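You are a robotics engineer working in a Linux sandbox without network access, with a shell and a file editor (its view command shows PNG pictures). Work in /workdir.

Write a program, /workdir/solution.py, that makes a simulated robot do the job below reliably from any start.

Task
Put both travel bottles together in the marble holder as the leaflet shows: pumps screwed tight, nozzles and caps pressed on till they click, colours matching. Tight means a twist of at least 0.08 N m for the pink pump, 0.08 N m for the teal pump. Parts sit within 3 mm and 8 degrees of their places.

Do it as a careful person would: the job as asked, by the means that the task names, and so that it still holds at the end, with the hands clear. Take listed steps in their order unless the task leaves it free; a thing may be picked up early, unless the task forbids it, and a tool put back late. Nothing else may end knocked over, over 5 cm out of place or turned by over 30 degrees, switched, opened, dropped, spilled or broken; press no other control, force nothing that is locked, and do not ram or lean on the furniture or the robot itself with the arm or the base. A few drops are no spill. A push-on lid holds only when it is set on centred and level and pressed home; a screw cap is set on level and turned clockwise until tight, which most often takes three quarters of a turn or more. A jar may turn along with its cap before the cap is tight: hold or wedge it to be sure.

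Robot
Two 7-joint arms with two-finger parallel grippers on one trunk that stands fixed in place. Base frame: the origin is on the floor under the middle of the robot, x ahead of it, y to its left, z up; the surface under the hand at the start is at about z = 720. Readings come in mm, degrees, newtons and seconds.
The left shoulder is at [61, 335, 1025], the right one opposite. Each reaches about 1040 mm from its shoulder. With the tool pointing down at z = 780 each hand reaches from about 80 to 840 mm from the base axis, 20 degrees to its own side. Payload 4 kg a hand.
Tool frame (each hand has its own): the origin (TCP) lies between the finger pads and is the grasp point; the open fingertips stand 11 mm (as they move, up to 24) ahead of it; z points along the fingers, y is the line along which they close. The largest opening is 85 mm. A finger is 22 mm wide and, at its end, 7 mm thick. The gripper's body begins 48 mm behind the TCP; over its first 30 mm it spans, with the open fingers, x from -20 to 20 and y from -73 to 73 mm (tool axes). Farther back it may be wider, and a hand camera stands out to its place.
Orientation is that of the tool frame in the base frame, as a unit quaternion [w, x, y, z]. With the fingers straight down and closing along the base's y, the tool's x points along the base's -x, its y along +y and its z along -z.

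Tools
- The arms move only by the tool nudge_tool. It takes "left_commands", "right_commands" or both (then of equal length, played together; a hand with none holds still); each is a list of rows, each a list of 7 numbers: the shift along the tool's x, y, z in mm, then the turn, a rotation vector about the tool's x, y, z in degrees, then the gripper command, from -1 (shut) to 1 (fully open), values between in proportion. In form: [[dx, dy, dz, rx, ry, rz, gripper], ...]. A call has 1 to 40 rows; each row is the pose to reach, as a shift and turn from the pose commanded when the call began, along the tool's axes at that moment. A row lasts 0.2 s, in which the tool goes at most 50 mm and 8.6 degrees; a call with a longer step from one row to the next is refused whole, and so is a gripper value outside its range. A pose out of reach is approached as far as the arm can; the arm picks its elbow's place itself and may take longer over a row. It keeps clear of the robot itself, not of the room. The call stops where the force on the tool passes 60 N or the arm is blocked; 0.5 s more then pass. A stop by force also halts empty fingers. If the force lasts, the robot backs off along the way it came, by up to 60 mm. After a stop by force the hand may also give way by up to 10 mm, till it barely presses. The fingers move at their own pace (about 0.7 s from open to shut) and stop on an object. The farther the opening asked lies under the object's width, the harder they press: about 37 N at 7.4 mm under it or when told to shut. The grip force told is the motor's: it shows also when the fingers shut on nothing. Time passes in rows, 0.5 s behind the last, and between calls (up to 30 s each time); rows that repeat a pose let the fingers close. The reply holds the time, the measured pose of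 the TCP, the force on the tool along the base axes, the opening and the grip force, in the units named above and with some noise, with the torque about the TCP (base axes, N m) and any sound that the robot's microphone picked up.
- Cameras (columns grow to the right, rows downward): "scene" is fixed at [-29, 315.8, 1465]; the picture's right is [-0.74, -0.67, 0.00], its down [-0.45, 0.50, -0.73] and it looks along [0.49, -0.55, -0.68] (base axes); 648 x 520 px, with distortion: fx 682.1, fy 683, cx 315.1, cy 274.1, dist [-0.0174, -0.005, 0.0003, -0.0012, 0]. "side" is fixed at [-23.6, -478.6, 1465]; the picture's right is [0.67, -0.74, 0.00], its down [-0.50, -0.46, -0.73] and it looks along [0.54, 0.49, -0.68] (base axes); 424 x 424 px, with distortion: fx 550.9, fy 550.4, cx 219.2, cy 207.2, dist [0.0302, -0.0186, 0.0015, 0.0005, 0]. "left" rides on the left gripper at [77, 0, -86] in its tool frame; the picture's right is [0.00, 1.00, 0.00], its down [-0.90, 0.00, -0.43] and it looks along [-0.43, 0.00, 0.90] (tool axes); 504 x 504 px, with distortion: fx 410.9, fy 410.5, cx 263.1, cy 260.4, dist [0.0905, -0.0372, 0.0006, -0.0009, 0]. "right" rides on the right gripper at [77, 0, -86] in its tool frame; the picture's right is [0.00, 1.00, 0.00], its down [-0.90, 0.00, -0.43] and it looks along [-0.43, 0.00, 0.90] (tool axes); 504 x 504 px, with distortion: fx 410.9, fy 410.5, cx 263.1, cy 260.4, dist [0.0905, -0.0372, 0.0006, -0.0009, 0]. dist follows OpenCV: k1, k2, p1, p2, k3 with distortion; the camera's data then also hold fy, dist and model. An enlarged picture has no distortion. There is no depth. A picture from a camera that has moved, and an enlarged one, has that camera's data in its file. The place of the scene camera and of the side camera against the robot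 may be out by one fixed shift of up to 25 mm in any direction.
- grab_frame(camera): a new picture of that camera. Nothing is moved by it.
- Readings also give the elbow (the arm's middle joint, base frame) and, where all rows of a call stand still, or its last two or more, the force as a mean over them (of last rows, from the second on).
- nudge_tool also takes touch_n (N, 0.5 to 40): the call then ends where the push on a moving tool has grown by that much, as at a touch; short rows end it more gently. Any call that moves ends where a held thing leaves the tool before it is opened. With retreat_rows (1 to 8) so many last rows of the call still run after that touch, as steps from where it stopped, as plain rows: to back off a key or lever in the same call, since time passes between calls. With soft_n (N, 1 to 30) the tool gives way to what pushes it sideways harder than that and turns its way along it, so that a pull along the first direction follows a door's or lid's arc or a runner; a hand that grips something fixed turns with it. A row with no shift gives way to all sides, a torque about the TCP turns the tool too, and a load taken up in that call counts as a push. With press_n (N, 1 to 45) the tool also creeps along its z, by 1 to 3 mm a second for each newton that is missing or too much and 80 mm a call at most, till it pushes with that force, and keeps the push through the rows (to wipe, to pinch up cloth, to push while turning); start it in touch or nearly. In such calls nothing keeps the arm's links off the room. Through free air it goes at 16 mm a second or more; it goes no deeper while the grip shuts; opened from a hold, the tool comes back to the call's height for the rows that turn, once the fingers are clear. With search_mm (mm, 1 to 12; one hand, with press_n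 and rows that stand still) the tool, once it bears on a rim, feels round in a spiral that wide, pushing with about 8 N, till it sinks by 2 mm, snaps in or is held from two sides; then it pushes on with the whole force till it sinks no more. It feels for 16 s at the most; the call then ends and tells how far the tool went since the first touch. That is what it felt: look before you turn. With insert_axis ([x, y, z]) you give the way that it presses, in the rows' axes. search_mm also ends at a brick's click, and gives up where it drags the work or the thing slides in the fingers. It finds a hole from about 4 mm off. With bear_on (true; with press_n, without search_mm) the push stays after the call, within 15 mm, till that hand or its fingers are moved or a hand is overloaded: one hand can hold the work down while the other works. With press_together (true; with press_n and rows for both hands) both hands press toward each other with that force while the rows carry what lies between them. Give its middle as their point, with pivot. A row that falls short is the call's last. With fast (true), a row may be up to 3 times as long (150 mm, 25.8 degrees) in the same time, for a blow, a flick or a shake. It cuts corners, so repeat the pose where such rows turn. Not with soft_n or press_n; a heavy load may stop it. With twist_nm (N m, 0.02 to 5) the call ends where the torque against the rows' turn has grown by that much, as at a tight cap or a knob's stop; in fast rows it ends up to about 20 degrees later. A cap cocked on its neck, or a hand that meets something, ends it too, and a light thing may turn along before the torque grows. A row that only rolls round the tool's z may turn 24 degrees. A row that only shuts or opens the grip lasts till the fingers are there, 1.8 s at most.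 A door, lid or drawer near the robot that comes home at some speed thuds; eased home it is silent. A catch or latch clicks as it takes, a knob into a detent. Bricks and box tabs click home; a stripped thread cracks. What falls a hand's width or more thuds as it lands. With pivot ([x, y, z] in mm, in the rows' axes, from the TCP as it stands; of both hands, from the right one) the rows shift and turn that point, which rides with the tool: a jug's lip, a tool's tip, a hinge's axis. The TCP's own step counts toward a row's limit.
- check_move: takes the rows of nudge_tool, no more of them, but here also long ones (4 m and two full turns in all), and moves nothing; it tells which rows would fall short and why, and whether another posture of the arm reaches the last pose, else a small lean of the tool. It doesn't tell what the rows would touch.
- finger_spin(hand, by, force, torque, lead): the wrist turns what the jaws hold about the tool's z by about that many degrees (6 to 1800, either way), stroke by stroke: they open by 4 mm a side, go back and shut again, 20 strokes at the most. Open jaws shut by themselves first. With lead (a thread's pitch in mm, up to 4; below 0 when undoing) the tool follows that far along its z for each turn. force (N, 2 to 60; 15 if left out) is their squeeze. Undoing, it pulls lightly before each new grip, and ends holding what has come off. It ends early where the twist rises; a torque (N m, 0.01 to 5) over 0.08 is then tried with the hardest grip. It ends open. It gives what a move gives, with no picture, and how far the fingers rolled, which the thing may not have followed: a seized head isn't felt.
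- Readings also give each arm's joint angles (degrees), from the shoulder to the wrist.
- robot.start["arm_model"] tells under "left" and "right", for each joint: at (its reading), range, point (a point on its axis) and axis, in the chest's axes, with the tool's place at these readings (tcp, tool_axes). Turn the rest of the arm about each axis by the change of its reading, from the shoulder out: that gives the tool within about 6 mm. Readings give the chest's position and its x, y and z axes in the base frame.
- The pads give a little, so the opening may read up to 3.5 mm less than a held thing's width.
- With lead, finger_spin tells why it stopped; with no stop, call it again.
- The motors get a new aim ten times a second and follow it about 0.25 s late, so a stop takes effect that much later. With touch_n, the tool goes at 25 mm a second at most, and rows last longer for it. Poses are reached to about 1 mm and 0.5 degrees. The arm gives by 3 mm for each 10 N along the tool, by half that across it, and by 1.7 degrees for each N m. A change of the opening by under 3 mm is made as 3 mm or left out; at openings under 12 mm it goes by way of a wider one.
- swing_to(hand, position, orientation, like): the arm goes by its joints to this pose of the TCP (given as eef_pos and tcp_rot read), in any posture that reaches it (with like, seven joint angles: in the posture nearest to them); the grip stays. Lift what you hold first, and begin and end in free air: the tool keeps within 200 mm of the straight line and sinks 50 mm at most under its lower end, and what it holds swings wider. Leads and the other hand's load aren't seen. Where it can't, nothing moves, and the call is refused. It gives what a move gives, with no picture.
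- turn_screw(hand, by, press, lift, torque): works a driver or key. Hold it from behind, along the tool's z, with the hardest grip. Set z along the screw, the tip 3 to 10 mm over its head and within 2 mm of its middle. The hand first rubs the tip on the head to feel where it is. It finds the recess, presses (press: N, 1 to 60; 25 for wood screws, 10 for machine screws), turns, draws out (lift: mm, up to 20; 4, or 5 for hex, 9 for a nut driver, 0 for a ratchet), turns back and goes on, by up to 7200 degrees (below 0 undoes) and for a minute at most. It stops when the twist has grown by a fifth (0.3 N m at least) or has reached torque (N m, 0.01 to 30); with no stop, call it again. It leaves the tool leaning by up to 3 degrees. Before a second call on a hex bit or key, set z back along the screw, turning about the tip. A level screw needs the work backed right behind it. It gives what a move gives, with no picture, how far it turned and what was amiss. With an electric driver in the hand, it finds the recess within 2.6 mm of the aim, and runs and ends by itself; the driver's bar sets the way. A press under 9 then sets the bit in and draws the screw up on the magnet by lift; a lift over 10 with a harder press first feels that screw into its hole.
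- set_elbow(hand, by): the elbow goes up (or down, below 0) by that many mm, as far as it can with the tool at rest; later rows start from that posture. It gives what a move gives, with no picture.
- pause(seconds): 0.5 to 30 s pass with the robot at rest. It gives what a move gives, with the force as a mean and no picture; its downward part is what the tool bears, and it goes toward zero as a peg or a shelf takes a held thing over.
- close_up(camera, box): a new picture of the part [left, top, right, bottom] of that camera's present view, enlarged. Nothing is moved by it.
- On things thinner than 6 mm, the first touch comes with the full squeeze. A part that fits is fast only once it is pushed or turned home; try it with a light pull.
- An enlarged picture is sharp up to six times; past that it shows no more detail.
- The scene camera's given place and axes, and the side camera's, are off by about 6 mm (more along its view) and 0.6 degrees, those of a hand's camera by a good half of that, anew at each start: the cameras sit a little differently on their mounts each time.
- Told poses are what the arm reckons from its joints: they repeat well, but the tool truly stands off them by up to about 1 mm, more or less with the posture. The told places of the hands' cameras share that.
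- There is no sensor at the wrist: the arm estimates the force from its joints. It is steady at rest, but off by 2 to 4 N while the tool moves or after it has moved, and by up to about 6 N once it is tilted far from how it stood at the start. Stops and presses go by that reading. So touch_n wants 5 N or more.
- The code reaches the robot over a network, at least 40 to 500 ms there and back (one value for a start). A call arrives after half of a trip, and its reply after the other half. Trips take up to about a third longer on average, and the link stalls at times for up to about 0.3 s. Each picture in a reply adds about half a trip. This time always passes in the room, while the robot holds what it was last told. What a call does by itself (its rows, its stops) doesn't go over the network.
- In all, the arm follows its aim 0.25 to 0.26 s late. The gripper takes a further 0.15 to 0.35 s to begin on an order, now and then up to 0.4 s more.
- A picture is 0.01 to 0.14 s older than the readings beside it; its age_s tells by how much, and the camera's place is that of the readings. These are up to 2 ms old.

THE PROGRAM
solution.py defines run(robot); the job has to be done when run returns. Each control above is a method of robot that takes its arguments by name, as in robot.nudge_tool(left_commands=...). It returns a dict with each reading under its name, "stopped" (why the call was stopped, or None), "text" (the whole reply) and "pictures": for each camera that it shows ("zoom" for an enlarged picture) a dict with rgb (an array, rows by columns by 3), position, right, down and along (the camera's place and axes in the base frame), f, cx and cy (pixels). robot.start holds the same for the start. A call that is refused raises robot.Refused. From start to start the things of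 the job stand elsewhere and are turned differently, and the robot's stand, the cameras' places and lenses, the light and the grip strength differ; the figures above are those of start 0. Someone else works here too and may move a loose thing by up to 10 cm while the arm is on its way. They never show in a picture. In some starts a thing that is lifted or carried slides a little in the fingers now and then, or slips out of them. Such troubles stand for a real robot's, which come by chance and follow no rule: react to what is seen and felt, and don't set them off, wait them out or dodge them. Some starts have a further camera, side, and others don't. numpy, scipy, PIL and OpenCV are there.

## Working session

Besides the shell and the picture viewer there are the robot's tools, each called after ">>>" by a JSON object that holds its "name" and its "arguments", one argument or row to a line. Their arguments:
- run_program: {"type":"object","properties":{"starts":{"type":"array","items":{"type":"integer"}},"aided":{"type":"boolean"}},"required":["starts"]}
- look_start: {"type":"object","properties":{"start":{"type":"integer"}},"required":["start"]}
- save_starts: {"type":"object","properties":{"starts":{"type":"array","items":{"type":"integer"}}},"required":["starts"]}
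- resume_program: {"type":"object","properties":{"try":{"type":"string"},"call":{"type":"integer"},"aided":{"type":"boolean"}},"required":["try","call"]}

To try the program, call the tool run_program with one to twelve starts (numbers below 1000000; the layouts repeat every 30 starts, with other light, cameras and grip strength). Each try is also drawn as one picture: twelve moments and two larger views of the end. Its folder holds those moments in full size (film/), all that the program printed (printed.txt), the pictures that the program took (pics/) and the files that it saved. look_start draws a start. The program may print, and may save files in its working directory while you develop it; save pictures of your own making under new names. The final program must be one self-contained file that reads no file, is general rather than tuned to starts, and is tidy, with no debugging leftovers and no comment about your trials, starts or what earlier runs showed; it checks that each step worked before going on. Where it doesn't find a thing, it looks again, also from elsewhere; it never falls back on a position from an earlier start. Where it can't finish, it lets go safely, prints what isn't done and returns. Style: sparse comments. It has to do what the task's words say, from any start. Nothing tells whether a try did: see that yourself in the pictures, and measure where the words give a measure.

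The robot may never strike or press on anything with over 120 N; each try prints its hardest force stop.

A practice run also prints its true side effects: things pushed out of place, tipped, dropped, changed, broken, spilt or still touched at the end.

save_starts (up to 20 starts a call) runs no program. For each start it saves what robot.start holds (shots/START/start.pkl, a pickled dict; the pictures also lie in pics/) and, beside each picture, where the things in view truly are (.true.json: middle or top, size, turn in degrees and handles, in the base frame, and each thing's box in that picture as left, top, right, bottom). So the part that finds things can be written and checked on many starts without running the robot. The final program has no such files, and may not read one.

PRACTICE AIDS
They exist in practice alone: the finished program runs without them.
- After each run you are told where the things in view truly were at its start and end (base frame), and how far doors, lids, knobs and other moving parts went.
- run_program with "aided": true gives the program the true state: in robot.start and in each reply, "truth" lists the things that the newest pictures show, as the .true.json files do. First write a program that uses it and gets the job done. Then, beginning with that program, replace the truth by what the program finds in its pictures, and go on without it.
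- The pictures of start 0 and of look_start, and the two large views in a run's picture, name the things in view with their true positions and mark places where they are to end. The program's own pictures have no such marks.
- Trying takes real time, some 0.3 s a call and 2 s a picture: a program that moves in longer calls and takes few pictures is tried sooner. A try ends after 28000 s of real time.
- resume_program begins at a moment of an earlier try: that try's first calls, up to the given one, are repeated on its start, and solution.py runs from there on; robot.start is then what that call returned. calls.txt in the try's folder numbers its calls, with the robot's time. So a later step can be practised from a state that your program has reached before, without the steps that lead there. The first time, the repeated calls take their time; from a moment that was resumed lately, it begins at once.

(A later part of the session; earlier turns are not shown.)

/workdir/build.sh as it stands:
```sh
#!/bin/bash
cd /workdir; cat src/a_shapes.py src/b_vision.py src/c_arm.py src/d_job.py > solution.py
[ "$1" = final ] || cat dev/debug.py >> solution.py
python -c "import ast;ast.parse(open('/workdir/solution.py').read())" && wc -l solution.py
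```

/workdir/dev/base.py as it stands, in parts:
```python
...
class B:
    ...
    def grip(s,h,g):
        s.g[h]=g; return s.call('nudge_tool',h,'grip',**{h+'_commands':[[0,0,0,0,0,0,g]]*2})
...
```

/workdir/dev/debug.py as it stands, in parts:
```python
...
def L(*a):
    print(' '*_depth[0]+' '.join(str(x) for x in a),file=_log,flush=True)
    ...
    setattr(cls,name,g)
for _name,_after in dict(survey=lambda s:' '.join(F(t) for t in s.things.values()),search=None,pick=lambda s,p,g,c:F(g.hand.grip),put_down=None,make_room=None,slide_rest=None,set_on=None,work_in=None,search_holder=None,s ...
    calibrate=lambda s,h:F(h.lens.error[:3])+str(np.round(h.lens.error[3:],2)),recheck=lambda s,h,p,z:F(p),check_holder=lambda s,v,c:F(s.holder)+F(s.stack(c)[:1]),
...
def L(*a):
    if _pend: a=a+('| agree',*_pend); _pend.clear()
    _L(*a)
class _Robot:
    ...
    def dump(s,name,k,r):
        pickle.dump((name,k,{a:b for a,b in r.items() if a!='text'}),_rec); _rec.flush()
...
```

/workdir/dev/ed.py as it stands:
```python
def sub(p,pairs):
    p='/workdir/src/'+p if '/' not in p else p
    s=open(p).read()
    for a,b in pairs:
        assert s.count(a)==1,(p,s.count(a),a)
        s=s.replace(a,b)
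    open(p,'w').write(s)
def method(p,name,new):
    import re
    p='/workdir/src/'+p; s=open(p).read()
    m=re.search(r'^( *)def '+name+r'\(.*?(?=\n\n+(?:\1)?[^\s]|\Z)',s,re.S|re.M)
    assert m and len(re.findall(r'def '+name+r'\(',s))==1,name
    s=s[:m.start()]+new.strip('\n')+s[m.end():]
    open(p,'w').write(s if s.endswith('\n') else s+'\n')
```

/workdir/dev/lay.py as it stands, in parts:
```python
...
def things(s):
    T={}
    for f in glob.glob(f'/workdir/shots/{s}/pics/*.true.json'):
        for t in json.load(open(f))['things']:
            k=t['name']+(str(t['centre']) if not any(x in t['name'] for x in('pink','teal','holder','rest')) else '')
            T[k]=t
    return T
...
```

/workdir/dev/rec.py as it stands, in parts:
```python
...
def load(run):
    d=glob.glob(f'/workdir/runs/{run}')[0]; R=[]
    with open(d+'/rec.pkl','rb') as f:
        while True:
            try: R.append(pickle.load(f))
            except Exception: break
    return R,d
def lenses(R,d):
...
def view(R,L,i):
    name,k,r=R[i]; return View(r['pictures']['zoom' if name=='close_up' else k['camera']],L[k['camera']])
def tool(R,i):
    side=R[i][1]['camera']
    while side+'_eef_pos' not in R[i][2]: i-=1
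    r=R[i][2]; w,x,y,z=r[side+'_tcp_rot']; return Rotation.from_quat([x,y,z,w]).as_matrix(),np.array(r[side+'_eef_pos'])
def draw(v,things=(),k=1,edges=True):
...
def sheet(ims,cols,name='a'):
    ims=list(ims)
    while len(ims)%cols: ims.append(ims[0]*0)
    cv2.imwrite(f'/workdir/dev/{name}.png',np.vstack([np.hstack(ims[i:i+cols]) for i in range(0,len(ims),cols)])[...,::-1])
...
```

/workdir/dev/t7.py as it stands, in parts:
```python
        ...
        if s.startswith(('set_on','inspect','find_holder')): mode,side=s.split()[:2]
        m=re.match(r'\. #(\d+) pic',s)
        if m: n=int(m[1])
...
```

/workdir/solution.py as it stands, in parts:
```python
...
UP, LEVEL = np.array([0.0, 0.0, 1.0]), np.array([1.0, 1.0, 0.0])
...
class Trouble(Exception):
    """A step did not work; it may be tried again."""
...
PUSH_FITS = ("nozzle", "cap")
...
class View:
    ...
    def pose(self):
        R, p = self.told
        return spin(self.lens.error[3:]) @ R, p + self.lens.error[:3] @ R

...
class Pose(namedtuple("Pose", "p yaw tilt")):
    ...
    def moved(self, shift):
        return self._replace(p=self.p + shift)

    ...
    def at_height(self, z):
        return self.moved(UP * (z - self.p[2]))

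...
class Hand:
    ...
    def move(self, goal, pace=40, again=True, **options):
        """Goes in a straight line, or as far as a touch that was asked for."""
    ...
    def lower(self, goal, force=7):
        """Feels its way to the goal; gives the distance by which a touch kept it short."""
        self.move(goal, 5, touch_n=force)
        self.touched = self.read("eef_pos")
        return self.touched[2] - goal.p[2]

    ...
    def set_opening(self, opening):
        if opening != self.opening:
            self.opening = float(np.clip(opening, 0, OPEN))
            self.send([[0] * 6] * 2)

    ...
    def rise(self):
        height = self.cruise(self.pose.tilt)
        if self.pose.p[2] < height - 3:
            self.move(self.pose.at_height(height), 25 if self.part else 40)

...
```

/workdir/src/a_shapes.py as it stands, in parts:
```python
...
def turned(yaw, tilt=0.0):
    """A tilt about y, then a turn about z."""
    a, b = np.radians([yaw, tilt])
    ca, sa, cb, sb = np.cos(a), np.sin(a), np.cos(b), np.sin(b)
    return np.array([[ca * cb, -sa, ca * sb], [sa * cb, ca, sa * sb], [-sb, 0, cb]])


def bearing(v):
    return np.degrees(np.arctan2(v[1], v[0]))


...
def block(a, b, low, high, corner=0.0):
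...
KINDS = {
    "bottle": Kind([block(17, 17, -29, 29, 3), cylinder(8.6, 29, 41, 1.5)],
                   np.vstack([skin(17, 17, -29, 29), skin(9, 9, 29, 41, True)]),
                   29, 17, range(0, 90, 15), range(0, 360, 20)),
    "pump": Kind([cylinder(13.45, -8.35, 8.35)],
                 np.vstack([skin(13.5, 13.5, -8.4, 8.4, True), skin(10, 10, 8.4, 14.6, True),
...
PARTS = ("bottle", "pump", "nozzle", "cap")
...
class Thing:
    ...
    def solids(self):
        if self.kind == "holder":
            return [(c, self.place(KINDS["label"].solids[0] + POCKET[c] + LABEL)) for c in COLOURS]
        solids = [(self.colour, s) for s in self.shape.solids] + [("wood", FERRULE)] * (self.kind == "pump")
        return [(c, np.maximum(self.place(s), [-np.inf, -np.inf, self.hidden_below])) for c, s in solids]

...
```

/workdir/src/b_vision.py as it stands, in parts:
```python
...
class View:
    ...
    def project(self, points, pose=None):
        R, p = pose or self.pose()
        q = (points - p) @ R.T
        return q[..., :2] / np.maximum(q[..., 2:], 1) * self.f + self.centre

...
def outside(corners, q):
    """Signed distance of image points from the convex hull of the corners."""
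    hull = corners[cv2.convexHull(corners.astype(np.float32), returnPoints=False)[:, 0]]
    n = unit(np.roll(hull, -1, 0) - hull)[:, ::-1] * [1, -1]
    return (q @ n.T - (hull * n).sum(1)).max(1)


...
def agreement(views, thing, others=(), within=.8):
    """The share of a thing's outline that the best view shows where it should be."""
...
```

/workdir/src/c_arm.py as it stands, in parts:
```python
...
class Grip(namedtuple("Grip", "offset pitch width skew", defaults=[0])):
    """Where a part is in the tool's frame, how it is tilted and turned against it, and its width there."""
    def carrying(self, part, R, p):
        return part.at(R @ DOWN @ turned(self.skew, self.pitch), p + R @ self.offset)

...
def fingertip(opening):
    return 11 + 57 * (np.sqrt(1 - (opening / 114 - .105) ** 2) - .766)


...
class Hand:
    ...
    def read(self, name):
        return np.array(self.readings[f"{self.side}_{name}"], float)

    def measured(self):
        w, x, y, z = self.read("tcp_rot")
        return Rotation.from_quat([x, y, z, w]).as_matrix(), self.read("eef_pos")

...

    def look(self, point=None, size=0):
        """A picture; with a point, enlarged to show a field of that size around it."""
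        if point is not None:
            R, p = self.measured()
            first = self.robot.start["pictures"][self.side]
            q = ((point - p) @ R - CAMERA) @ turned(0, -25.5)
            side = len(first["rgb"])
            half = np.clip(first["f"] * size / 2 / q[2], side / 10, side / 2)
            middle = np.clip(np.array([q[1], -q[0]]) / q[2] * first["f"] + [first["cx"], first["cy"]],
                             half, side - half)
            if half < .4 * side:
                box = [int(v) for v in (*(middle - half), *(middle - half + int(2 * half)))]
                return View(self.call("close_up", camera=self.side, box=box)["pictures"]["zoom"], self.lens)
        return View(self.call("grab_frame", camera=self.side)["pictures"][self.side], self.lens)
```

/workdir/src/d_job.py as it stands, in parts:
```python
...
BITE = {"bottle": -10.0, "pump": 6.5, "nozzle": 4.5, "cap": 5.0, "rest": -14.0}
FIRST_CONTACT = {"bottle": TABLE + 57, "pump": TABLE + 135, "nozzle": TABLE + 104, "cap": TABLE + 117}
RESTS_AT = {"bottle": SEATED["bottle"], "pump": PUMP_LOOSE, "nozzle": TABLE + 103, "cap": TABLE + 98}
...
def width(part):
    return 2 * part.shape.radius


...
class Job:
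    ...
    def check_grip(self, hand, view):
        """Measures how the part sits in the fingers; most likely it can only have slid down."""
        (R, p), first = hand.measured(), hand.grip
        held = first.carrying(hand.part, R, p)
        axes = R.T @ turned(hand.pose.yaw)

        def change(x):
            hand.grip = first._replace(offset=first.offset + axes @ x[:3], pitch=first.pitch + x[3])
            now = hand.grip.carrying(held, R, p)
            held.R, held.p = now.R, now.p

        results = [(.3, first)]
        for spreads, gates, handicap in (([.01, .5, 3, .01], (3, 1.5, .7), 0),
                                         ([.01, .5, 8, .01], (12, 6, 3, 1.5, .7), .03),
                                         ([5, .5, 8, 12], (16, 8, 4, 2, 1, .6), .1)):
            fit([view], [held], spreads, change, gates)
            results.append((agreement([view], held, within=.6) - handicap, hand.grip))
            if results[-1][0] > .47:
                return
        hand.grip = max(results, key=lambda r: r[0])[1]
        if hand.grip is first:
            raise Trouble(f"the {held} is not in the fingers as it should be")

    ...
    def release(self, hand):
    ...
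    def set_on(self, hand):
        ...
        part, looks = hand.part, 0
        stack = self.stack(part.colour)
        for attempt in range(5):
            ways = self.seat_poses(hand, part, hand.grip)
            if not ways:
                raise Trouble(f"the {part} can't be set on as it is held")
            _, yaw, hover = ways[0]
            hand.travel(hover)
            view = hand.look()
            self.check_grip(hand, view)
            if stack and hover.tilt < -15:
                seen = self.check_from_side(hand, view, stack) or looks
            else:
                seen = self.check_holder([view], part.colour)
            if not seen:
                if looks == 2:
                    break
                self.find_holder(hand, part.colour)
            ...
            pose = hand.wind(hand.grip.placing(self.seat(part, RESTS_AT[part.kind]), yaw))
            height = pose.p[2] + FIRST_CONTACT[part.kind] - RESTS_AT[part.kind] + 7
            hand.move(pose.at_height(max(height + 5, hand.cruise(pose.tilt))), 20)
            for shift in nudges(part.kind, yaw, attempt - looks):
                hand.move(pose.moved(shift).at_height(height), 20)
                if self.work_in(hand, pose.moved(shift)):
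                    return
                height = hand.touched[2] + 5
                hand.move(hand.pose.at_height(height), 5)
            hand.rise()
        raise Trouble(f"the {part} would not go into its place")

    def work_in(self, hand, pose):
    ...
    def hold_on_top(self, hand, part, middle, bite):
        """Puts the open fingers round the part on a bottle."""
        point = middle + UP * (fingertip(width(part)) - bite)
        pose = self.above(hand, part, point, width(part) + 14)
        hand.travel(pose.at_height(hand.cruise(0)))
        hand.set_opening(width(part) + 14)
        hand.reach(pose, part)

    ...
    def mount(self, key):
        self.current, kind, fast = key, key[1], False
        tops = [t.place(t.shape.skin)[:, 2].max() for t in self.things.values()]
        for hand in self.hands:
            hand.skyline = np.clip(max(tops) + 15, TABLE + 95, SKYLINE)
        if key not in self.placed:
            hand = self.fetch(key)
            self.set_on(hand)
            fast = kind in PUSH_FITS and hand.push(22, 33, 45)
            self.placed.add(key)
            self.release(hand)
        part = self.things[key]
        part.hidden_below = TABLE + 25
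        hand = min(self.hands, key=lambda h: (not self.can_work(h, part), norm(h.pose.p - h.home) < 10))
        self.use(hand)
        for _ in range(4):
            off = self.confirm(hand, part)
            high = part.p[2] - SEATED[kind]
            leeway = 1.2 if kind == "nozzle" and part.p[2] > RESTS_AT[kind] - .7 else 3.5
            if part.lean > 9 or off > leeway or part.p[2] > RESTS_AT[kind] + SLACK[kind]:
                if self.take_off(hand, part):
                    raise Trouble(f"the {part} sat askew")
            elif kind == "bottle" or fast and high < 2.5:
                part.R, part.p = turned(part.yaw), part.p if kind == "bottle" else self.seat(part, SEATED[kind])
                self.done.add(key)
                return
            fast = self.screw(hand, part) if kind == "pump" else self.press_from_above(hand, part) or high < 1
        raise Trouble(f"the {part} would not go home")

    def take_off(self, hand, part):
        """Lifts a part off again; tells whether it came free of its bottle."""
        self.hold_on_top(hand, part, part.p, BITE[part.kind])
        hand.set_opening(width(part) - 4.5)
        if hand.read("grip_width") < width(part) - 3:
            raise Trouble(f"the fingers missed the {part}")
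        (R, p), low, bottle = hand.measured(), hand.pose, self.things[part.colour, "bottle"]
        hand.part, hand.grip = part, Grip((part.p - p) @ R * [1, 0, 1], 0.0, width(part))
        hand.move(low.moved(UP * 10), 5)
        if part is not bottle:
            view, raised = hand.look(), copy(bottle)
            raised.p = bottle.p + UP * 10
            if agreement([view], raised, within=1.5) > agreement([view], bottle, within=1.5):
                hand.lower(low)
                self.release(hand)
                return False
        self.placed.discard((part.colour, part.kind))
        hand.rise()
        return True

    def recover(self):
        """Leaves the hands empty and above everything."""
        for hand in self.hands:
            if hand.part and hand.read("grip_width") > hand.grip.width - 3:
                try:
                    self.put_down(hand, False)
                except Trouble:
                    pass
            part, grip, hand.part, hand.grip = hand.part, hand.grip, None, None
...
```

```bash
cd /workdir; sed -n 30,60p dev/rec.py; grep -n "check_grip" -B1 -A1 runs/027_start21/log.txt | grep -B2 "tcap:.44" | cut -c1-150;  grep -n "check_grip" -B1 -A1 runs/027_start23/log.txt | grep -B2 "pcap:.42" | cut -c1-150; grep -n "check_grip" -B1 -A1 runs/027_start28/log.txt | grep -B2 "tpum:.46" | cut -c1-150; grep -n "check_grip" -B1 -A1 runs/027_start17/log.txt | grep -B2 "pbot:.41" | cut -c1-150; cat src/b_vision.py | sed -n 1,260p
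```

```text
        for c,S in t.solids():
            H=cv2.convexHull(v.project(S).astype(np.float32)); cv2.polylines(im,[(((H+.5)*k-.5)*16).astype(np.int32)],True,(255,255,0),1,cv2.LINE_AA,4)
        if t.kind=='pump':
            for q in v.project(t.place(TUBE)): cv2.circle(im,tuple(((q+.5)*k).astype(int)),1,(255,0,0),-1)
    if edges:
        for c in COLOURS:
            for q in ((v.outline(c)+.5)*k).astype(int)[::2]:
                if 0<=q.min() and q.max()<len(im): im[q[1],q[0]]=(0,0,255)
    return im
def sheet(ims,cols,name='a'):
    ims=list(ims)
    while len(ims)%cols: ims.append(ims[0]*0)
    cv2.imwrite(f'/workdir/dev/{name}.png',np.vstack([np.hstack(ims[i:i+cols]) for i in range(0,len(ims),cols)])[...,::-1])
if __name__=='__main__':
    R,d=load(sys.argv[1]); L=lenses(R,d); ims=[]
    for i in sys.argv[2:]:
        im=draw(view(R,L,int(i)),edges=False); cv2.putText(im,i,(5,20),0,.6,(255,255,0),2); ims.append(im if len(sys.argv)<7 else cv2.resize(im,(378,378),interpolation=cv2.INTER_AREA))
    sheet(ims,min(4,len(ims)))
533-  . #334 pic
534:  check_grip left V
535-   ->  Grip([5.1, 0.1, 12.9],-12.3) | agree tcap:.44 tcap:.44 tcap:.68
473-  . #298 pic
474:  check_grip right V
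475-   ->  Grip([6.5, -0.1, 8.3],-7.4) | agree pcap:.42 pcap:.42 pcap:.65
303-  . #200 pic
304:  check_grip right V
305-   ->  Grip([-0.8, 0.4, 16.2],51.0) | agree tpum:.46 tpum:.46 tpum:.72
113-  . #93 pic
114:  check_grip right V
115-   ->  Grip([0.3, 0.1, 39.0],0.0) | agree pbot:.41 pbot:.69
# ---------------------------------------------------------------- vision

class Lens:
    """How a hand camera truly sits on its mount: shift and turn in its own axes."""

    def __init__(self):
        self.error = np.zeros(6)
        self.calibrated = False
        self.casts = []

    @property
    def white(self):
        return np.median(self.casts, 0) if self.casts else np.zeros(2)


class View:
    """One picture, freed of distortion and colour cast."""

    def __init__(self, picture, lens):
        self.lens, self.f = lens, picture["f"]
        self.centre = np.array([picture["cx"], picture["cy"]], float)
        self.K = np.array([[self.f, 0, picture["cx"]], [0, self.f, picture["cy"]], [0, 0, 1]])
        u, _, vt = np.linalg.svd(np.array([picture["right"], picture["down"], picture["along"]], float))
        self.told = u @ vt, np.array(picture["position"], float)
        rgb = np.asarray(picture["rgb"])
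        self.size = np.array(rgb.shape[1::-1])
        self.valid = np.ones(rgb.shape[:2], np.uint8)
        if "dist" in picture:
            K = self.K.copy()
            K[1, 1] = picture.get("fy", self.f)
            maps = cv2.initUndistortRectifyMap(K, np.array(picture["dist"], float), None, self.K,
                                               rgb.shape[1::-1], cv2.CV_32FC1)
            rgb = cv2.remap(rgb, *maps, cv2.INTER_LINEAR, borderMode=cv2.BORDER_REPLICATE)
            self.valid = cv2.remap(self.valid, *maps, cv2.INTER_NEAREST)
        self.valid = cv2.erode(self.valid, np.ones((5, 5)), borderValue=0)
        self.rgb = cv2.GaussianBlur(rgb, (0, 0), .7)
        self.outlines = {}

    def tint(self):
        x = self.rgb.astype(np.float32) + 10
        return np.log(x[..., ::2] / x[..., 1:2])

    def learn_white(self):
        tint = self.tint()
        grey = (abs(tint - self.lens.white).max(2) < .2) & (self.rgb[..., 1] > 40)
        if grey.mean() > .1:
            self.lens.casts.append(np.median(tint[grey], 0))

    @cached_property
    def masks(self):
        a, b = np.moveaxis(self.tint() - self.lens.white, 2, 0)
        return {"pink": (a + .65 * b > .25) & (b > .02), "teal": a < -.2, "wood": (b < -.22) & (a > .1)}

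    def pose(self):
        R, p = self.told
        return spin(self.lens.error[3:]) @ R, p + self.lens.error[:3] @ R

    def lowered(self, height):
        """As if taken from lower down, so that what rests at that height seems to be on the table."""
        view = copy(self)
        view.told = self.told[0], self.told[1] - UP * height
        view.__dict__.pop("sightings", None)
        return view

    def project(self, points, pose=None):
        R, p = pose or self.pose()
        q = (points - p) @ R.T
        return q[..., :2] / np.maximum(q[..., 2:], 1) * self.f + self.centre

    def scale(self, point):
        """Millimetres per pixel at a point."""
        R, p = self.pose()
        return max((point - p) @ R[2], 1) / self.f

    def shows(self, point, border=10):
        q = self.project(point)
        return (q > border).all() and (q < self.size - border).all()

    def channel(self, colour):
        r, g, b = np.moveaxis(self.rgb.astype(np.float32), 2, 0)
        r, b = r * np.exp(-self.lens.white[0]), b * np.exp(-self.lens.white[1])
        if colour == "white":
            return np.log(np.minimum(np.minimum(r, g), b) + 10)
        return {"pink": r - g + .65 * (b - g), "teal": g - r, "wood": r - b}[colour]

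    @cached_property
    def whiteness(self):
        return self.channel("white")

    def blobs(self, colour):
        mask = cv2.morphologyEx(self.masks[colour].astype(np.uint8), cv2.MORPH_CLOSE, np.ones((3, 3)))
        mask = cv2.morphologyEx(mask, cv2.MORPH_OPEN, np.ones((2, 2)), anchor=(0, 0))
        contours = cv2.findContours(np.roll(mask, (1, 1), (0, 1)), cv2.RETR_EXTERNAL, cv2.CHAIN_APPROX_NONE)[0]
        return [c[:, 0] for c in contours if cv2.contourArea(c) > 40]

    def outline(self, colour):
        """Points on the edges of that colour's patches, to a fraction of a pixel."""
        if colour not in self.outlines:
            level, found = self.channel(colour), [np.zeros((0, 2))]
            steps = np.arange(-4, 4.01, .25)
            for blob in self.blobs(colour):
                p = gaussian_filter1d(blob.astype(float), 2, axis=0, mode="wrap")
                n = unit(np.roll(p, -1, 0) - np.roll(p, 1, 0))[:, ::-1] * [-1, 1]
                profile = sample(level, p[:, None] + steps[:, None] * n[:, None])
                fall = np.maximum(profile[:, :-4] - profile[:, 4:], 0)
                fall = np.maximum(fall - .6 * fall.max(1, keepdims=True), 0)
                edge = p + n * (fall @ steps[2:-2] / (fall.sum(1) + 1e-9))[:, None]
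                found.append(edge[self.valid[blob[:, 1], blob[:, 0]] > 0])
            self.outlines[colour] = np.vstack(found)
        return self.outlines[colour]

    def tube(self, pump, reach):
        """Where a thin white line runs within reach of a pump's tube, and its contrast."""
        q = self.project(pump.place(TUBE))
        across = unit(q[-1] - q[0])[::-1] * [-1, 1] / self.scale(pump.place(TUBE[5]))
        steps = np.arange(-reach - 4, reach + 4.01, .25)
        profile = gaussian_filter1d(sample(self.whiteness, q[:, None] + steps[:, None] * across), 3, axis=1)
        ridge = profile[:, 16:-16] - np.maximum(profile[:, :-32], profile[:, 32:])
        crest = np.maximum(ridge - .5 * ridge.max(1, keepdims=True), 0)
        return q + (crest @ steps[16:-16] / (crest.sum(1) + 1e-9))[:, None] * across, ridge.max(1)

    def tube_end(self, pump):
        """How much longer than expected a pump's tube looks in front of its bottle; None if it doesn't show."""
        steps = np.arange(-16, 16.01, .25)
        across = unit(np.cross(pump.R[:, 2], pump.p - self.pose()[1]))
        line = pump.place(np.outer(pump.shape.foot + steps, -UP))
        redness = self.tint()[..., 0] * (1 if pump.colour == "pink" else -1)
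        profile = sum(sample(redness, self.project(line + across * side)) for side in (-.8, 0, .8)) / 3
        rise = np.convolve(profile, np.sign(np.arange(16, -17, -1)) / 16, "valid")
        return steps[16 + rise.argmax()] if rise.max() > .15 else None

    def reversed(self, part):
        """Whether a cap or nozzle shows its open end where the closed one should be, or the other way round."""
        facing = unit(self.pose()[1] - part.p) @ part.R[:, 2]
        end, level = np.sign(facing) * part.shape.foot, np.log(self.rgb.sum(2, dtype=float) + 30)
        *inner, rim = [sample(level, self.project(part.place(cylinder(r, end, end)))) for r in END_RINGS[part.kind]]
        hollow = np.percentile(abs(np.array(inner) - np.median(rim)), 75) > .2
        return abs(facing) > .35 and hollow == (facing > 0)

    @cached_property
    def sightings(self):
        """For each colour and kind: how well each blob matches each resting pose, and where that would be."""
        R, p = pose = self.pose()
        found = {}
        for colour in self.masks:
            for blob in self.blobs(colour):
                if not self.valid[blob[:, 1], blob[:, 0]].all():
                    continue
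                hull = cv2.convexHull(blob.astype(np.float32))
                area, middle = area_and_middle(hull)
                ray = np.r_[(middle - self.centre) / self.f, 1] @ R
                if ray[2] > -.3:
                    continue
                for kind in ("rest",) if colour == "wood" else PARTS + ("label",):
                    rows = []
                    for _, z, points in RESTING[kind]:
                        spot = p + ray * (z - p[2]) / ray[2]
                        model = cv2.convexHull(self.project(points + spot, pose).astype(np.float32))
                        size, centre = area_and_middle(model)
                        if not rows and not .3 < area / size < 3:
                            break
                        moved = (model + (middle - centre)).astype(np.float32)
                        both = cv2.intersectConvexConvex(hull, moved)[0]
                        through = np.r_[(2 * middle - centre - self.centre) / self.f, 1] @ R
                        rows.append([both / (area + size - both), *(p + through * (z - p[2]) / through[2])])
                    if rows and max(r[0] for r in rows) > .65:
                        found.setdefault((colour, kind), []).append(rows)
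        return {key: np.array(rows) for key, rows in found.items()}


def resting_poses(shape):
    poses = [(turned(yaw), TABLE + shape.foot) for yaw in shape.standing]
    poses += [(turned(yaw, 90), TABLE + shape.radius) for yaw in shape.lying]
    return [(R, z, np.vstack(shape.solids) @ R.T) for R, z in poses]


RESTING = {kind: resting_poses(shape) for kind, shape in KINDS.items()}


def sample(image, q):
    return map_coordinates(image, [q[..., 1], q[..., 0]], order=1, mode="nearest")


def area_and_middle(polygon):
    m = cv2.moments(polygon)
    area = max(m["m00"], 1e-6)
    return area, np.array([m["m10"], m["m01"]]) / area


def candidates(views, colour, kind, tolerance):
    """Poses on the table that at least two views agree on, as (score, thing), best first."""
    seen = [(v, v.sightings[colour, kind]) for v in views if (colour, kind) in v.sightings]
    if len(seen) < 2:
        return []
    found = []
    for k, (R, _, _) in enumerate(RESTING[kind]):
        seeds = np.vstack([rows[:, k] for _, rows in seen])
        for seed in seeds[seeds[:, 0] > .7]:
            votes = []
            for view, rows in seen:
                match = rows[:, k, 0] - .1 * (norm(rows[:, k, 1:] - seed[1:]) / tolerance) ** 2
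                if match.max() > .65:
                    votes.append((match.max() - .65, rows[match.argmax(), k, 1:], view))
            if len(votes) > 1:
                weights = np.array([v[0] for v in votes]) ** 2
                p = np.average([v[1] for v in votes], 0, weights)
                found.append((weights.sum(), Thing(colour, kind, R, p), [v[2] for v in votes]))
    kept = []
    for score, thing, voters in sorted(found, key=lambda f: -f[0]):
        if any(norm(thing.p - other.p) < 20 for _, other in kept):
            continue
        if kind == "pump":
            ways = thing, thing.at(turned(180) @ thing.R, thing.p)
            contrast = [np.mean([np.median(v.tube(way, 5)[1]) for v in voters]) for way in ways]
            if max(contrast) < .12:
                continue
            score, thing = 1.5 * score, ways[np.argmax(contrast)]
        kept.append((score, thing))
    return kept


def find(views, tolerance, allowed):
    """The best match for each thing of the job, by (colour, kind); no two share a place."""
    keys = [(c, k) for c in COLOURS for k in PARTS] + [("wood", "rest")]
    rivals = [c for key in keys for c in candidates(views, *key, tolerance) if allowed(c[1].p)]
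    labels = [[c for c in candidates(views, colour, "label", tolerance) if allowed(c[1].p)] for colour in COLOURS]
    found, best = {}, 0
    for a, pink in labels[0]:
        for b, teal in labels[1]:
            yaw = bearing(teal.p - pink.p)
            if (abs(norm(teal.p - pink.p) - 80) < 4 + tolerance / 2 and a + b > best
                    and all(abs(wrap(t.yaw - yaw, 180)) < 16 for t in (pink, teal))):
                best, R = a + b, turned(yaw)
                found["marble", "holder"] = Thing("marble", "holder", R, (pink.p + teal.p) / 2 - R @ LABEL)
    taken = []
    for score, thing in sorted(rivals, key=lambda r: -r[0]):
        if score < .04 or any(t.colour == thing.colour and norm((t.p - thing.p)[:2]) < 16 for t in taken):
            continue
        taken.append(thing)
        found.setdefault((thing.colour, thing.kind), thing)
    return found


def outside(corners, q):
    """Signed distance of image points from the convex hull of the corners."""
    hull = corners[cv2.convexHull(corners.astype(np.float32), returnPoints=False)[:, 0]]
    n = unit(np.roll(hull, -1, 0) - hull)[:, ::-1] * [1, -1]
    return (q @ n.T - (hull * n).sum(1)).max(1)


def fit(views, things, spreads, change, gates=(5, 2.5, 1.2, .7)):
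    """Fits outlines of things to the views. change(x) sets their poses from deviations with these spreads."""
    spreads = np.array(spreads, float)
    x = np.zeros(len(spreads))

    def distances(view, pose, group, colour, q):
        return np.min([outside(view.project(s, pose), q) for t in group for c, s in t.solids() if c == colour], 0)

    def residuals(x):
        change(x * spreads)
```

```bash
cd /workdir; sed -n 260,335p src/b_vision.py; cat > dev/g1.py <<'EOF'
exec(open('/workdir/dev/rec.py').read().split("if __name__")[0])
ims=[]
for run,n,key,g0,g1 in [('027_start21',334,('teal','cap'),([0,0,19.],0),([5.1,.1,12.9],-12.3)),('027_start23',298,('pink','cap'),([0,0,19.],0),([6.5,-.1,8.3],-7.4))]:
    R,d=load(run); L=lenses(R,d); v=view(R,L,n); Rt,p=tool(R,n)
    row=[]
    for g in (None,g0,g1):
        th=[] if g is None else [Grip(np.array(g[0]),g[1],27).carrying(Thing(*key,np.eye(3),np.zeros(3)),Rt,p)]
        im=draw(v,th,3,edges=g is not None); c=(v.project(p+Rt@[0,0,19])*3).astype(int)
        ims.append(im[c[1]-200:c[1]+200,c[0]-200:c[0]+200])
sheet(ims,3)
EOF
python dev/g1.py
```

```text
        change(x * spreads)
        poses = {view: view.pose() for view in views}
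        parts = [x]
        for view, group, colour, q, scale, weight in edges:
            if colour == "white":
                a, b = view.project(group[0].place(TUBE[[0, -1]]), poses[view])
                d = (q - a) @ (unit(b - a)[::-1] * [-1, 1])
            else:
                d = distances(view, poses[view], group, colour, q)
            d = d * scale / (gate / 3)
            parts.append(np.sign(d) * np.sqrt(np.log1p(d * d)) * weight)
        return np.concatenate(parts)

    groups = []
    for thing in things:
        stack = next((g for g in groups if norm((g[0].p - thing.p)[:2]) < 8 and g[0].colour == thing.colour), None)
        stack.append(thing) if stack else groups.append([thing])
    for gate in gates:
        change(x * spreads)
        edges = []
        for view in views:
            for group in groups:
                if not view.shows(group[0].p, -100):
                    continue
                scale = view.scale(group[0].p)
                for colour in {c for t in group for c, _ in t.solids()}:
                    q = view.outline(colour)
                    q = q[abs(distances(view, view.pose(), group, colour, q)) * scale < gate]
                    if len(q) > 15:
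                        edges.append((view, group, colour, q[::len(q) // 70 + 1], scale, .7))
                if group[0].kind == "pump" and len(group) == 1:
                    q, contrast = view.tube(group[0], max(gate, 1.5) + 1)
                    if (contrast > .1).sum() > 4:
                        edges.append((view, group, "white", q[contrast > .1], scale, 1.0))
        x = least_squares(residuals, x, max_nfev=6, jac=lambda x: slopes(residuals, x)).x
    change(x * spreads)
    return x * spreads


def slopes(function, x):
    here = function(x)
    return np.array([(function(x + step) - here) / 1e-3 for step in np.eye(len(x)) * 1e-3]).T


def agreement(views, thing, others=(), within=.8):
    """The share of a thing's outline that the best view shows where it should be."""
    best = 0.0
    for view in views:
        if not view.shows(thing.p, -50):
            continue
        scale, hits = view.scale(thing.p), []
        solids = [(c, view.project(s)) for t in (thing, *others) for c, s in t.solids()]
        for i, (colour, corners) in enumerate(solids[:len(thing.solids())]):
            hull = cv2.convexHull(corners.astype(np.float32))[:, 0]
            hull = np.vstack([hull, hull[:1]])
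            along = np.r_[0, np.cumsum(norm(np.diff(hull, axis=0)))]
            at = np.arange(0, along[-1], 1 / scale)
            q = np.c_[np.interp(at, along, hull[:, 0]), np.interp(at, along, hull[:, 1])]
            for _, cover in solids[:i] + solids[i + 1:]:
                q = q[outside(cover, q) > 0]
            edge = view.outline(colour)
            hits.append(cKDTree(edge).query(q)[0] < within / scale + .5 if len(edge) else np.zeros(len(q)))
        best = max(best, np.concatenate(hits).mean() if sum(map(len, hits)) else 0.0)
    return best


def settle(views, things, lens=None, gates=(5, 2.5, 1.2, .7)):
    """Refines things that rest on the table; with a lens, its mounting too."""
    first = [(t.R, t.p) for t in things]

    def change(x):
        for thing, (R, p), (dx, dy, turn) in zip(things, first, x.reshape(-1, 3)):
            thing.R, thing.p = turned(turn) @ R, p + [dx, dy, 0]
        if lens:
            lens.error = x[-6:].copy()
```

View /workdir/dev/a.png

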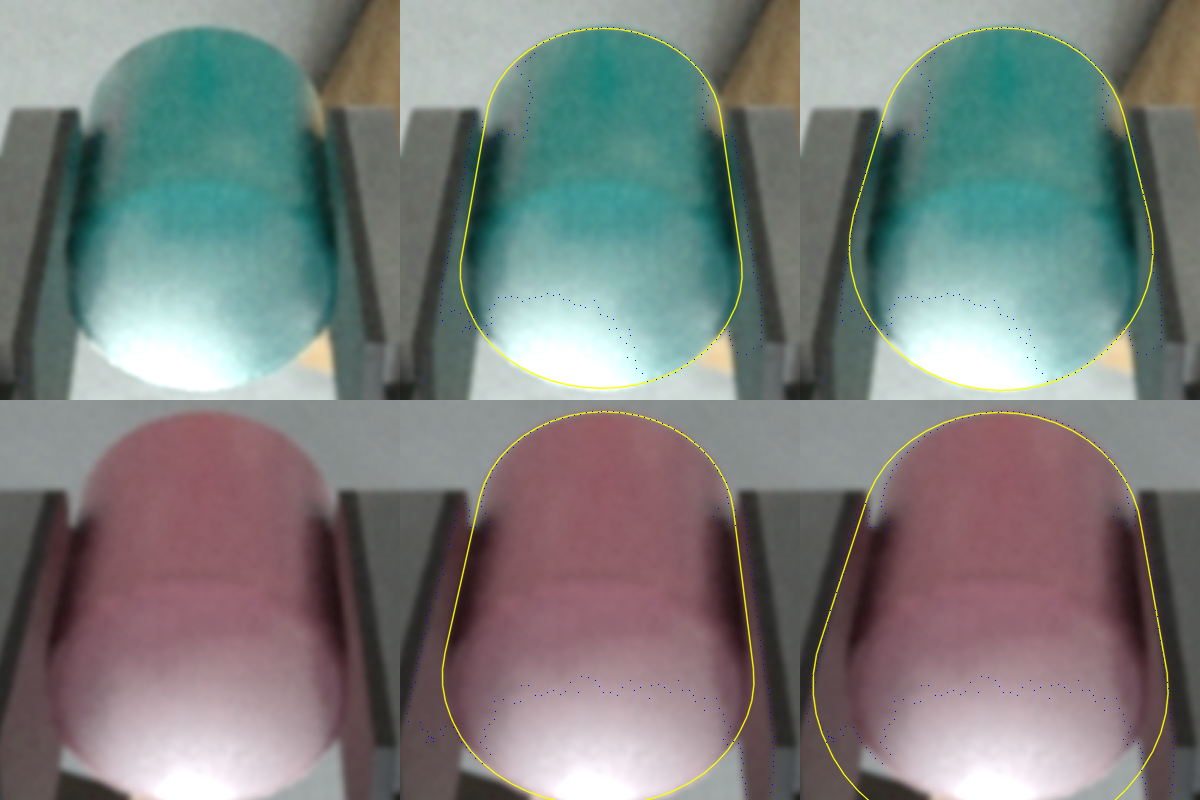

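```bash
cd /workdir; python - <<'EOF'
import sys; sys.path.insert(0,'/workdir/dev')
from ed import *
sub('b_vision.py',[
("        self.outlines = {}\n","        self.outlines, self.blind = {}, []\n"),
("            self.outlines[colour] = np.vstack(found)\n        return self.outlines[colour]\n",
'''            self.outlines[colour] = uncovered(np.vstack(found), self.blind)
        return self.outlines[colour]
'''),
("def fit(views,",'''def uncovered(q, covers):
    for corners in covers:
        q = q[outside(corners, q) > 0]
    return q


def fit(views,'''),
("""            for _, cover in solids[:i] + solids[i + 1:]:
                q = q[outside(cover, q) > 0]
""","""            q = uncovered(q, [cover for _, cover in solids[:i] + solids[i + 1:]] + view.blind)
"""),
])
sub('c_arm.py',[
("    def look(self, point=None, size=0):",'''    def look_at_load(self):
        """A picture without the finger pads, which mirror the colour of what they hold."""
        view, (R, p) = self.look(), self.measured()
        y, tip = self.grip.width / 2, fingertip(self.grip.width)
        finger = block(12, 5, tip - 40, tip + 1)
        view.blind = [view.project(p + (finger + [0, side * (y + 4), 0]) @ R.T) for side in (-1, 1)]
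        return view

    def look(self, point=None, size=0):'''),
])
sub('d_job.py',[("            view = hand.look()\n            self.check_grip","            view = hand.look_at_load()\n            self.check_grip")])
EOF
cat > dev/g2.py <<'EOF'
exec(open('/workdir/dev/rec.py').read().split("if __name__")[0])
from multiprocessing import Pool
def stages(view,part,first,Rt,p,yaw):
    held=first.carrying(part,Rt,p); axes=Rt.T@turned(yaw); st={}
    def change(x):
        g=st['g']=first._replace(offset=first.offset+axes@x[:3],pitch=first.pitch+x[3]); now=g.carrying(held,Rt,p); held.R,held.p=now.R,now.p
    out=[]
    for sp,ga in (([.01,.5,3,.01],(3,1.5,.7)),([.01,.5,8,.01],(12,6,3,1.5,.7)),([5,.5,8,12],(16,8,4,2,1,.6))):
        x=fit([view],[held],sp,change,ga); out.append([agreement([view],held,within=.6),*x])
    return np.array(out)
def one(run):
    R,d=load(run); L=lenses(R,d); res=[]; g=None
    for l in open(d+'/log.txt'):
        s=l.strip()
        if s.startswith('pick'): key=re.match(r'pick <(\w+) (\w+)',s).groups()
        m=re.match(r'-> True Grip\((\[.*?\]),(\S+)\)',s)
        if m: g=Grip(np.array(eval(m[1])),float(m[2]),2*KINDS[key[1]].radius)
        m=re.match(r'\. #(\d+) pic',s)
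        if m: n=int(m[1])
        if s.startswith('check_grip') and g:
            Rt,p=tool(R,n); o=[]
            for masked in (0,1):
                v=view(R,L,n)
                if masked:
                    y,tip=g.width/2,fingertip(g.width); f=block(12,5,tip-40,tip+1)
                    v.blind=[v.project(p+(f+[0,sd*(y+4),0])@Rt.T) for sd in(-1,1)]
                o.append(stages(v,Thing(*key,np.eye(3),np.zeros(3)),g,Rt,p,bearing(Rt[:,1])-90))
            res.append((run,n,key,g,np.array(o))); g=None
    return res
if __name__=='__main__':
    runs=[x.split('/')[-1] for pat in sys.argv[1:] for x in sorted(glob.glob('/workdir/runs/'+pat))]
    res=[r for x in Pool(4).map(one,runs) for r in x]; pickle.dump([(a,b,c,tuple(d),e) for a,b,c,d,e in res],open('/tmp/g2.pkl','wb'))
    for kind in PARTS:
        A=np.array([r[4] for r in res if r[2][1]==kind]); print(kind,len(A))
        for m in (0,1):
            a=A[:,m]; P=lambda v:np.round(np.percentile(v,[0,10,50,90,100]),2).tolist()
            print('  masked',m,'agree1',P(a[:,0,0]),'z1',P(a[:,0,3]),'z2-z1',P(a[:,1,3]-a[:,0,3]))
            print('           gain3',P(a[:,2,0]-a[:,:2,0].max(1)),'x3',P(a[:,2,1]),'pitch3',P(a[:,2,4]))
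EOF
OMP_NUM_THREADS=1 python dev/g2.py '02[567]*'
```

```text
bottle 41
  masked 0 agree1 [0.4, 0.55, 0.7, 0.81, 0.83] z1 [-3.94, -0.65, -0.02, 0.26, 1.4] z2-z1 [-5.14, -0.04, 0.0, 0.03, 0.42]
           gain3 [-0.18, -0.02, 0.0, 0.11, 0.16] x3 [-0.22, 0.54, 1.33, 1.67, 2.52] pitch3 [-4.28, -2.69, 1.82, 2.5, 4.78]
  masked 1 agree1 [0.5, 0.68, 0.86, 1.0, 1.0] z1 [-5.11, -0.7, -0.07, 0.37, 1.35] z2-z1 [-3.58, -0.01, 0.0, 0.01, 0.02]
           gain3 [-0.37, -0.01, 0.03, 0.14, 0.21] x3 [-0.15, 0.74, 1.48, 2.01, 3.47] pitch3 [-4.25, -0.39, 2.03, 2.86, 8.9]
pump 40
  masked 0 agree1 [0.47, 0.57, 0.68, 0.75, 0.78] z1 [-0.66, -0.45, 0.01, 0.4, 0.73] z2-z1 [-0.01, -0.0, 0.0, 0.0, 0.01]
           gain3 [-0.3, -0.17, 0.0, 0.07, 0.26] x3 [-3.54, -2.41, -1.13, 0.86, 1.89] pitch3 [-8.45, -6.96, 3.85, 5.95, 6.96]
  masked 1 agree1 [0.57, 0.77, 0.93, 1.0, 1.0] z1 [-0.66, -0.45, 0.0, 0.4, 0.73] z2-z1 [-0.0, 0.0, 0.0, 0.0, 0.0]
           gain3 [-0.24, -0.13, 0.0, 0.1, 0.39] x3 [-2.73, -2.03, -0.34, 1.55, 2.23] pitch3 [-8.97, -7.56, 3.89, 5.85, 6.86]
nozzle 40
  masked 0 agree1 [0.54, 0.6, 0.78, 0.89, 0.97] z1 [-1.23, -0.78, -0.18, 0.47, 1.34] z2-z1 [-0.03, -0.01, 0.0, 0.01, 0.05]
           gain3 [-0.03, 0.0, 0.14, 0.26, 0.3] x3 [-8.66, -7.43, -5.72, -0.74, -0.05] pitch3 [-23.57, -18.79, -14.05, -1.75, 1.69]
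  masked 1 agree1 [0.5, 0.58, 0.94, 1.0, 1.0] z1 [-1.26, -0.84, -0.19, 0.46, 1.31] z2-z1 [-7.8, -0.02, 0.0, 0.0, 0.01]
           gain3 [-0.09, -0.03, 0.0, 0.1, 0.18] x3 [-3.29, -2.02, -0.87, 2.88, 7.29] pitch3 [-26.16, -20.39, -2.83, -0.05, 10.74]
cap 47
  masked 0 agree1 [0.42, 0.54, 0.67, 0.75, 0.8] z1 [-1.09, -0.6, -0.06, 0.49, 1.86] z2-z1 [-0.06, -0.01, 0.0, 0.01, 0.02]
           gain3 [0.1, 0.17, 0.24, 0.27, 0.3] x3 [-6.55, -5.94, -5.49, -4.93, -4.47] pitch3 [-14.61, -14.2, -13.08, -11.88, -8.77]
  masked 1 agree1 [0.58, 0.75, 0.98, 1.0, 1.0] z1 [-1.09, -0.62, -0.09, 0.5, 1.87] z2-z1 [-0.0, -0.0, 0.0, 0.0, 0.0]
           gain3 [-0.05, -0.02, 0.0, 0.02, 0.04] x3 [-2.37, -1.59, -0.83, 0.03, 2.67] pitch3 [-22.47, -3.93, -2.22, -0.36, 3.52]
```

```bash
cd /workdir; python - <<'EOF'
import pickle,numpy as np
np.set_printoptions(suppress=True,linewidth=200)
for run,n,key,g,A in pickle.load(open('/tmp/g2.pkl','rb')):
    a=A[1]
    if abs(a[1,3]-a[0,3])>.5 or a[0,0]<.62 or abs(a[0,3])>2: print(run,n,*key,round(g[1]),np.round(a[0,[0,3]],2),np.round(a[1,[0,3]],2),np.round(a[2],1))
EOF
```

```text
025_start19 322 pink nozzle 0 [ 0.52 -0.29] [ 0.52 -0.29] [  0.6   6.1   0.1 -10.7  -5. ]
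025_start5 332 teal nozzle 0 [ 0.78 -0.18] [ 0.37 -5.55] [  0.7   2.3  -0.4  -7.  -20.3]
026_start1 110 teal bottle 0 [ 0.5  -1.35] [ 0.52 -1.53] [ 0.6  1.5 -0.2 -3.3  0.7]
026_start2 219 teal bottle 0 [ 0.63 -0.35] [ 0.52 -3.93] [ 0.6  1.  -0.2 -5.  -0.4]
026_start2 391 pink nozzle 0 [0.68 0.97] [ 0.36 -2.58] [  0.8   2.9   0.2  -4.9 -10.9]
026_start22 300 teal nozzle 0 [ 0.55 -0.94] [ 0.52 -0.98] [  0.6   2.9   0.1  -8.9 -23.1]
027_start12 292 teal nozzle 0 [ 0.58 -0.11] [ 0.58 -0.11] [  0.7   2.5  -0.4  -5.7 -13.5]
027_start13 110 teal bottle 0 [ 0.72 -3.47] [ 0.79 -3.53] [ 0.9  2.  -0.3 -6.1  2.8]
027_start16 236 pink nozzle 0 [ 0.58 -0.63] [ 0.41 -8.43] [  0.8   0.7  -0.3  -6.5 -26.2]
027_start16 279 teal nozzle 0 [ 0.5  -0.05] [ 0.5  -0.05] [  0.6   7.3  -0.3 -11.2  10.7]
027_start17 93 pink bottle 0 [ 0.87 -5.11] [ 0.87 -5.11] [ 0.9  1.2 -0.1 -6.9  1.6]
027_start21 334 teal cap 0 [ 0.58 -0.1 ] [ 0.58 -0.11] [ 0.6 -0.7  0.2  0.6 -2.8]
027_start23 113 teal bottle 0 [ 0.95 -3.88] [ 0.88 -3.94] [ 1.   1.7  0.1 -6.5  3.3]
027_start23 156 pink pump 45 [0.57 0.2 ] [0.58 0.21] [ 0.8  1.5 -1.  -0.4  3.8]
027_start23 298 pink cap 0 [ 0.6 -0.8] [ 0.6 -0.8] [  0.6  -2.4   0.2  -4.2 -22.5]
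027_start25 114 teal bottle 0 [0.6  0.55] [0.6  0.56] [ 0.5  3.  -0.7 -1.3 -1.3]
027_start26 275 pink nozzle 0 [ 0.55 -0.51] [ 0.55 -0.51] [  0.6  -3.3   0.    1.  -24.8]
027_start28 200 teal pump 45 [0.57 0.73] [0.57 0.73] [ 1.  -0.6  0.5 -0.3  6. ]
```

```bash
cd /workdir; python - <<'EOF'
import sys; sys.path.insert(0,'/workdir/dev')
from ed import *
sub('d_job.py',[
("""        results = [(.3, first)]
        for spreads, gates, handicap in (([.01, .5, 3, .01], (3, 1.5, .7), 0),
                                         ([.01, .5, 8, .01], (12, 6, 3, 1.5, .7), .03),
                                         ([5, .5, 8, 12], (16, 8, 4, 2, 1, .6), .1)):
""","""        results, fits = [(.3, first)], [([.01, .5, 3, .01], (3, 1.5, .7), 0), ([.01, .5, 8, .01], (12, 6, 3, 1.5, .7), .03)]
        if held.kind not in PUSH_FITS:
            fits.append(([5, .5, 8, 12], (16, 8, 4, 2, 1, .6), .15))
        for spreads, gates, handicap in fits:
"""),
("""                hand.move(hand.pose.at_height(height), 5)
            hand.rise()
""","""                hand.move(hand.pose.at_height(height), 5)
            if not self.lift_off(hand):
                return
"""),
])
method('d_job.py','take_off','''
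    def take_off(self, hand, part):
        """Takes a part off again; tells whether it came free of its bottle."""
        self.hold_on_top(hand, part, part.p, BITE[part.kind])
        hand.set_opening(width(part) - 4.5)
        if hand.read("grip_width") < width(part) - 3:
            raise Trouble(f"the fingers missed the {part}")
        R, p = hand.measured()
        hand.part, hand.grip = part, Grip((part.p - p) @ R * [1, 0, 1], 0.0, width(part))
        if not self.lift_off(hand):
            self.release(hand)
            return False
        self.placed.discard((part.colour, part.kind))
        return True

    def lift_off(self, hand):
        """Raises the held part from its place, but lowers it again if the bottle comes along."""
        low, bottle = hand.pose.at_height(hand.touched[2]), self.things[hand.part.colour, "bottle"]
        hand.move(low.moved(UP * 12), 5)
        if hand.part is not bottle:
            view, raised = hand.look_at_load(), copy(bottle)
            raised.p = bottle.p + UP * 12
            if agreement([view], raised, within=1.2) > agreement([view], bottle, within=1.2):
                hand.lower(low)
                return False
        hand.rise()
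        return True
''')
EOF
sed -i "s/take_off=None,/take_off=None,lift_off=None,/" dev/debug.py
cat > dev/scen3.py <<'EOF'

_wi=Job.work_in; _seen=set()
def _work_in(self,hand,pose):
    r=_wi(self,hand,pose); k=str(hand.part)
    if r and k not in _seen and hand.part.kind!='bottle':
        _seen.add(k); L('TEST engaged',k)
        if self.lift_off(hand):
            hand.move(pose.at_height(hand.pose.p[2])); hand.move(pose.moved(UP*(FIRST_CONTACT[hand.part.kind]-RESTS_AT[hand.part.kind]+7))); return _wi(self,hand,pose)
    return r
Job.work_in=_work_in
_re=Job.release
def _release(self,hand):
    if hand.part.kind in PUSH_FITS and (hand.part.colour,hand.part.kind) in self.placed and 'snap' in hand.heard:
        L('TEST snapped',hand.part); hand.touched=hand.read('eef_pos'); self.lift_off(hand)
    _re(self,hand)
Job.release=_release
EOF
./build.sh; cat dev/scen3.py >> solution.py; grep -c lift_off solution.py
```

```text
1716 solution.py
6
```

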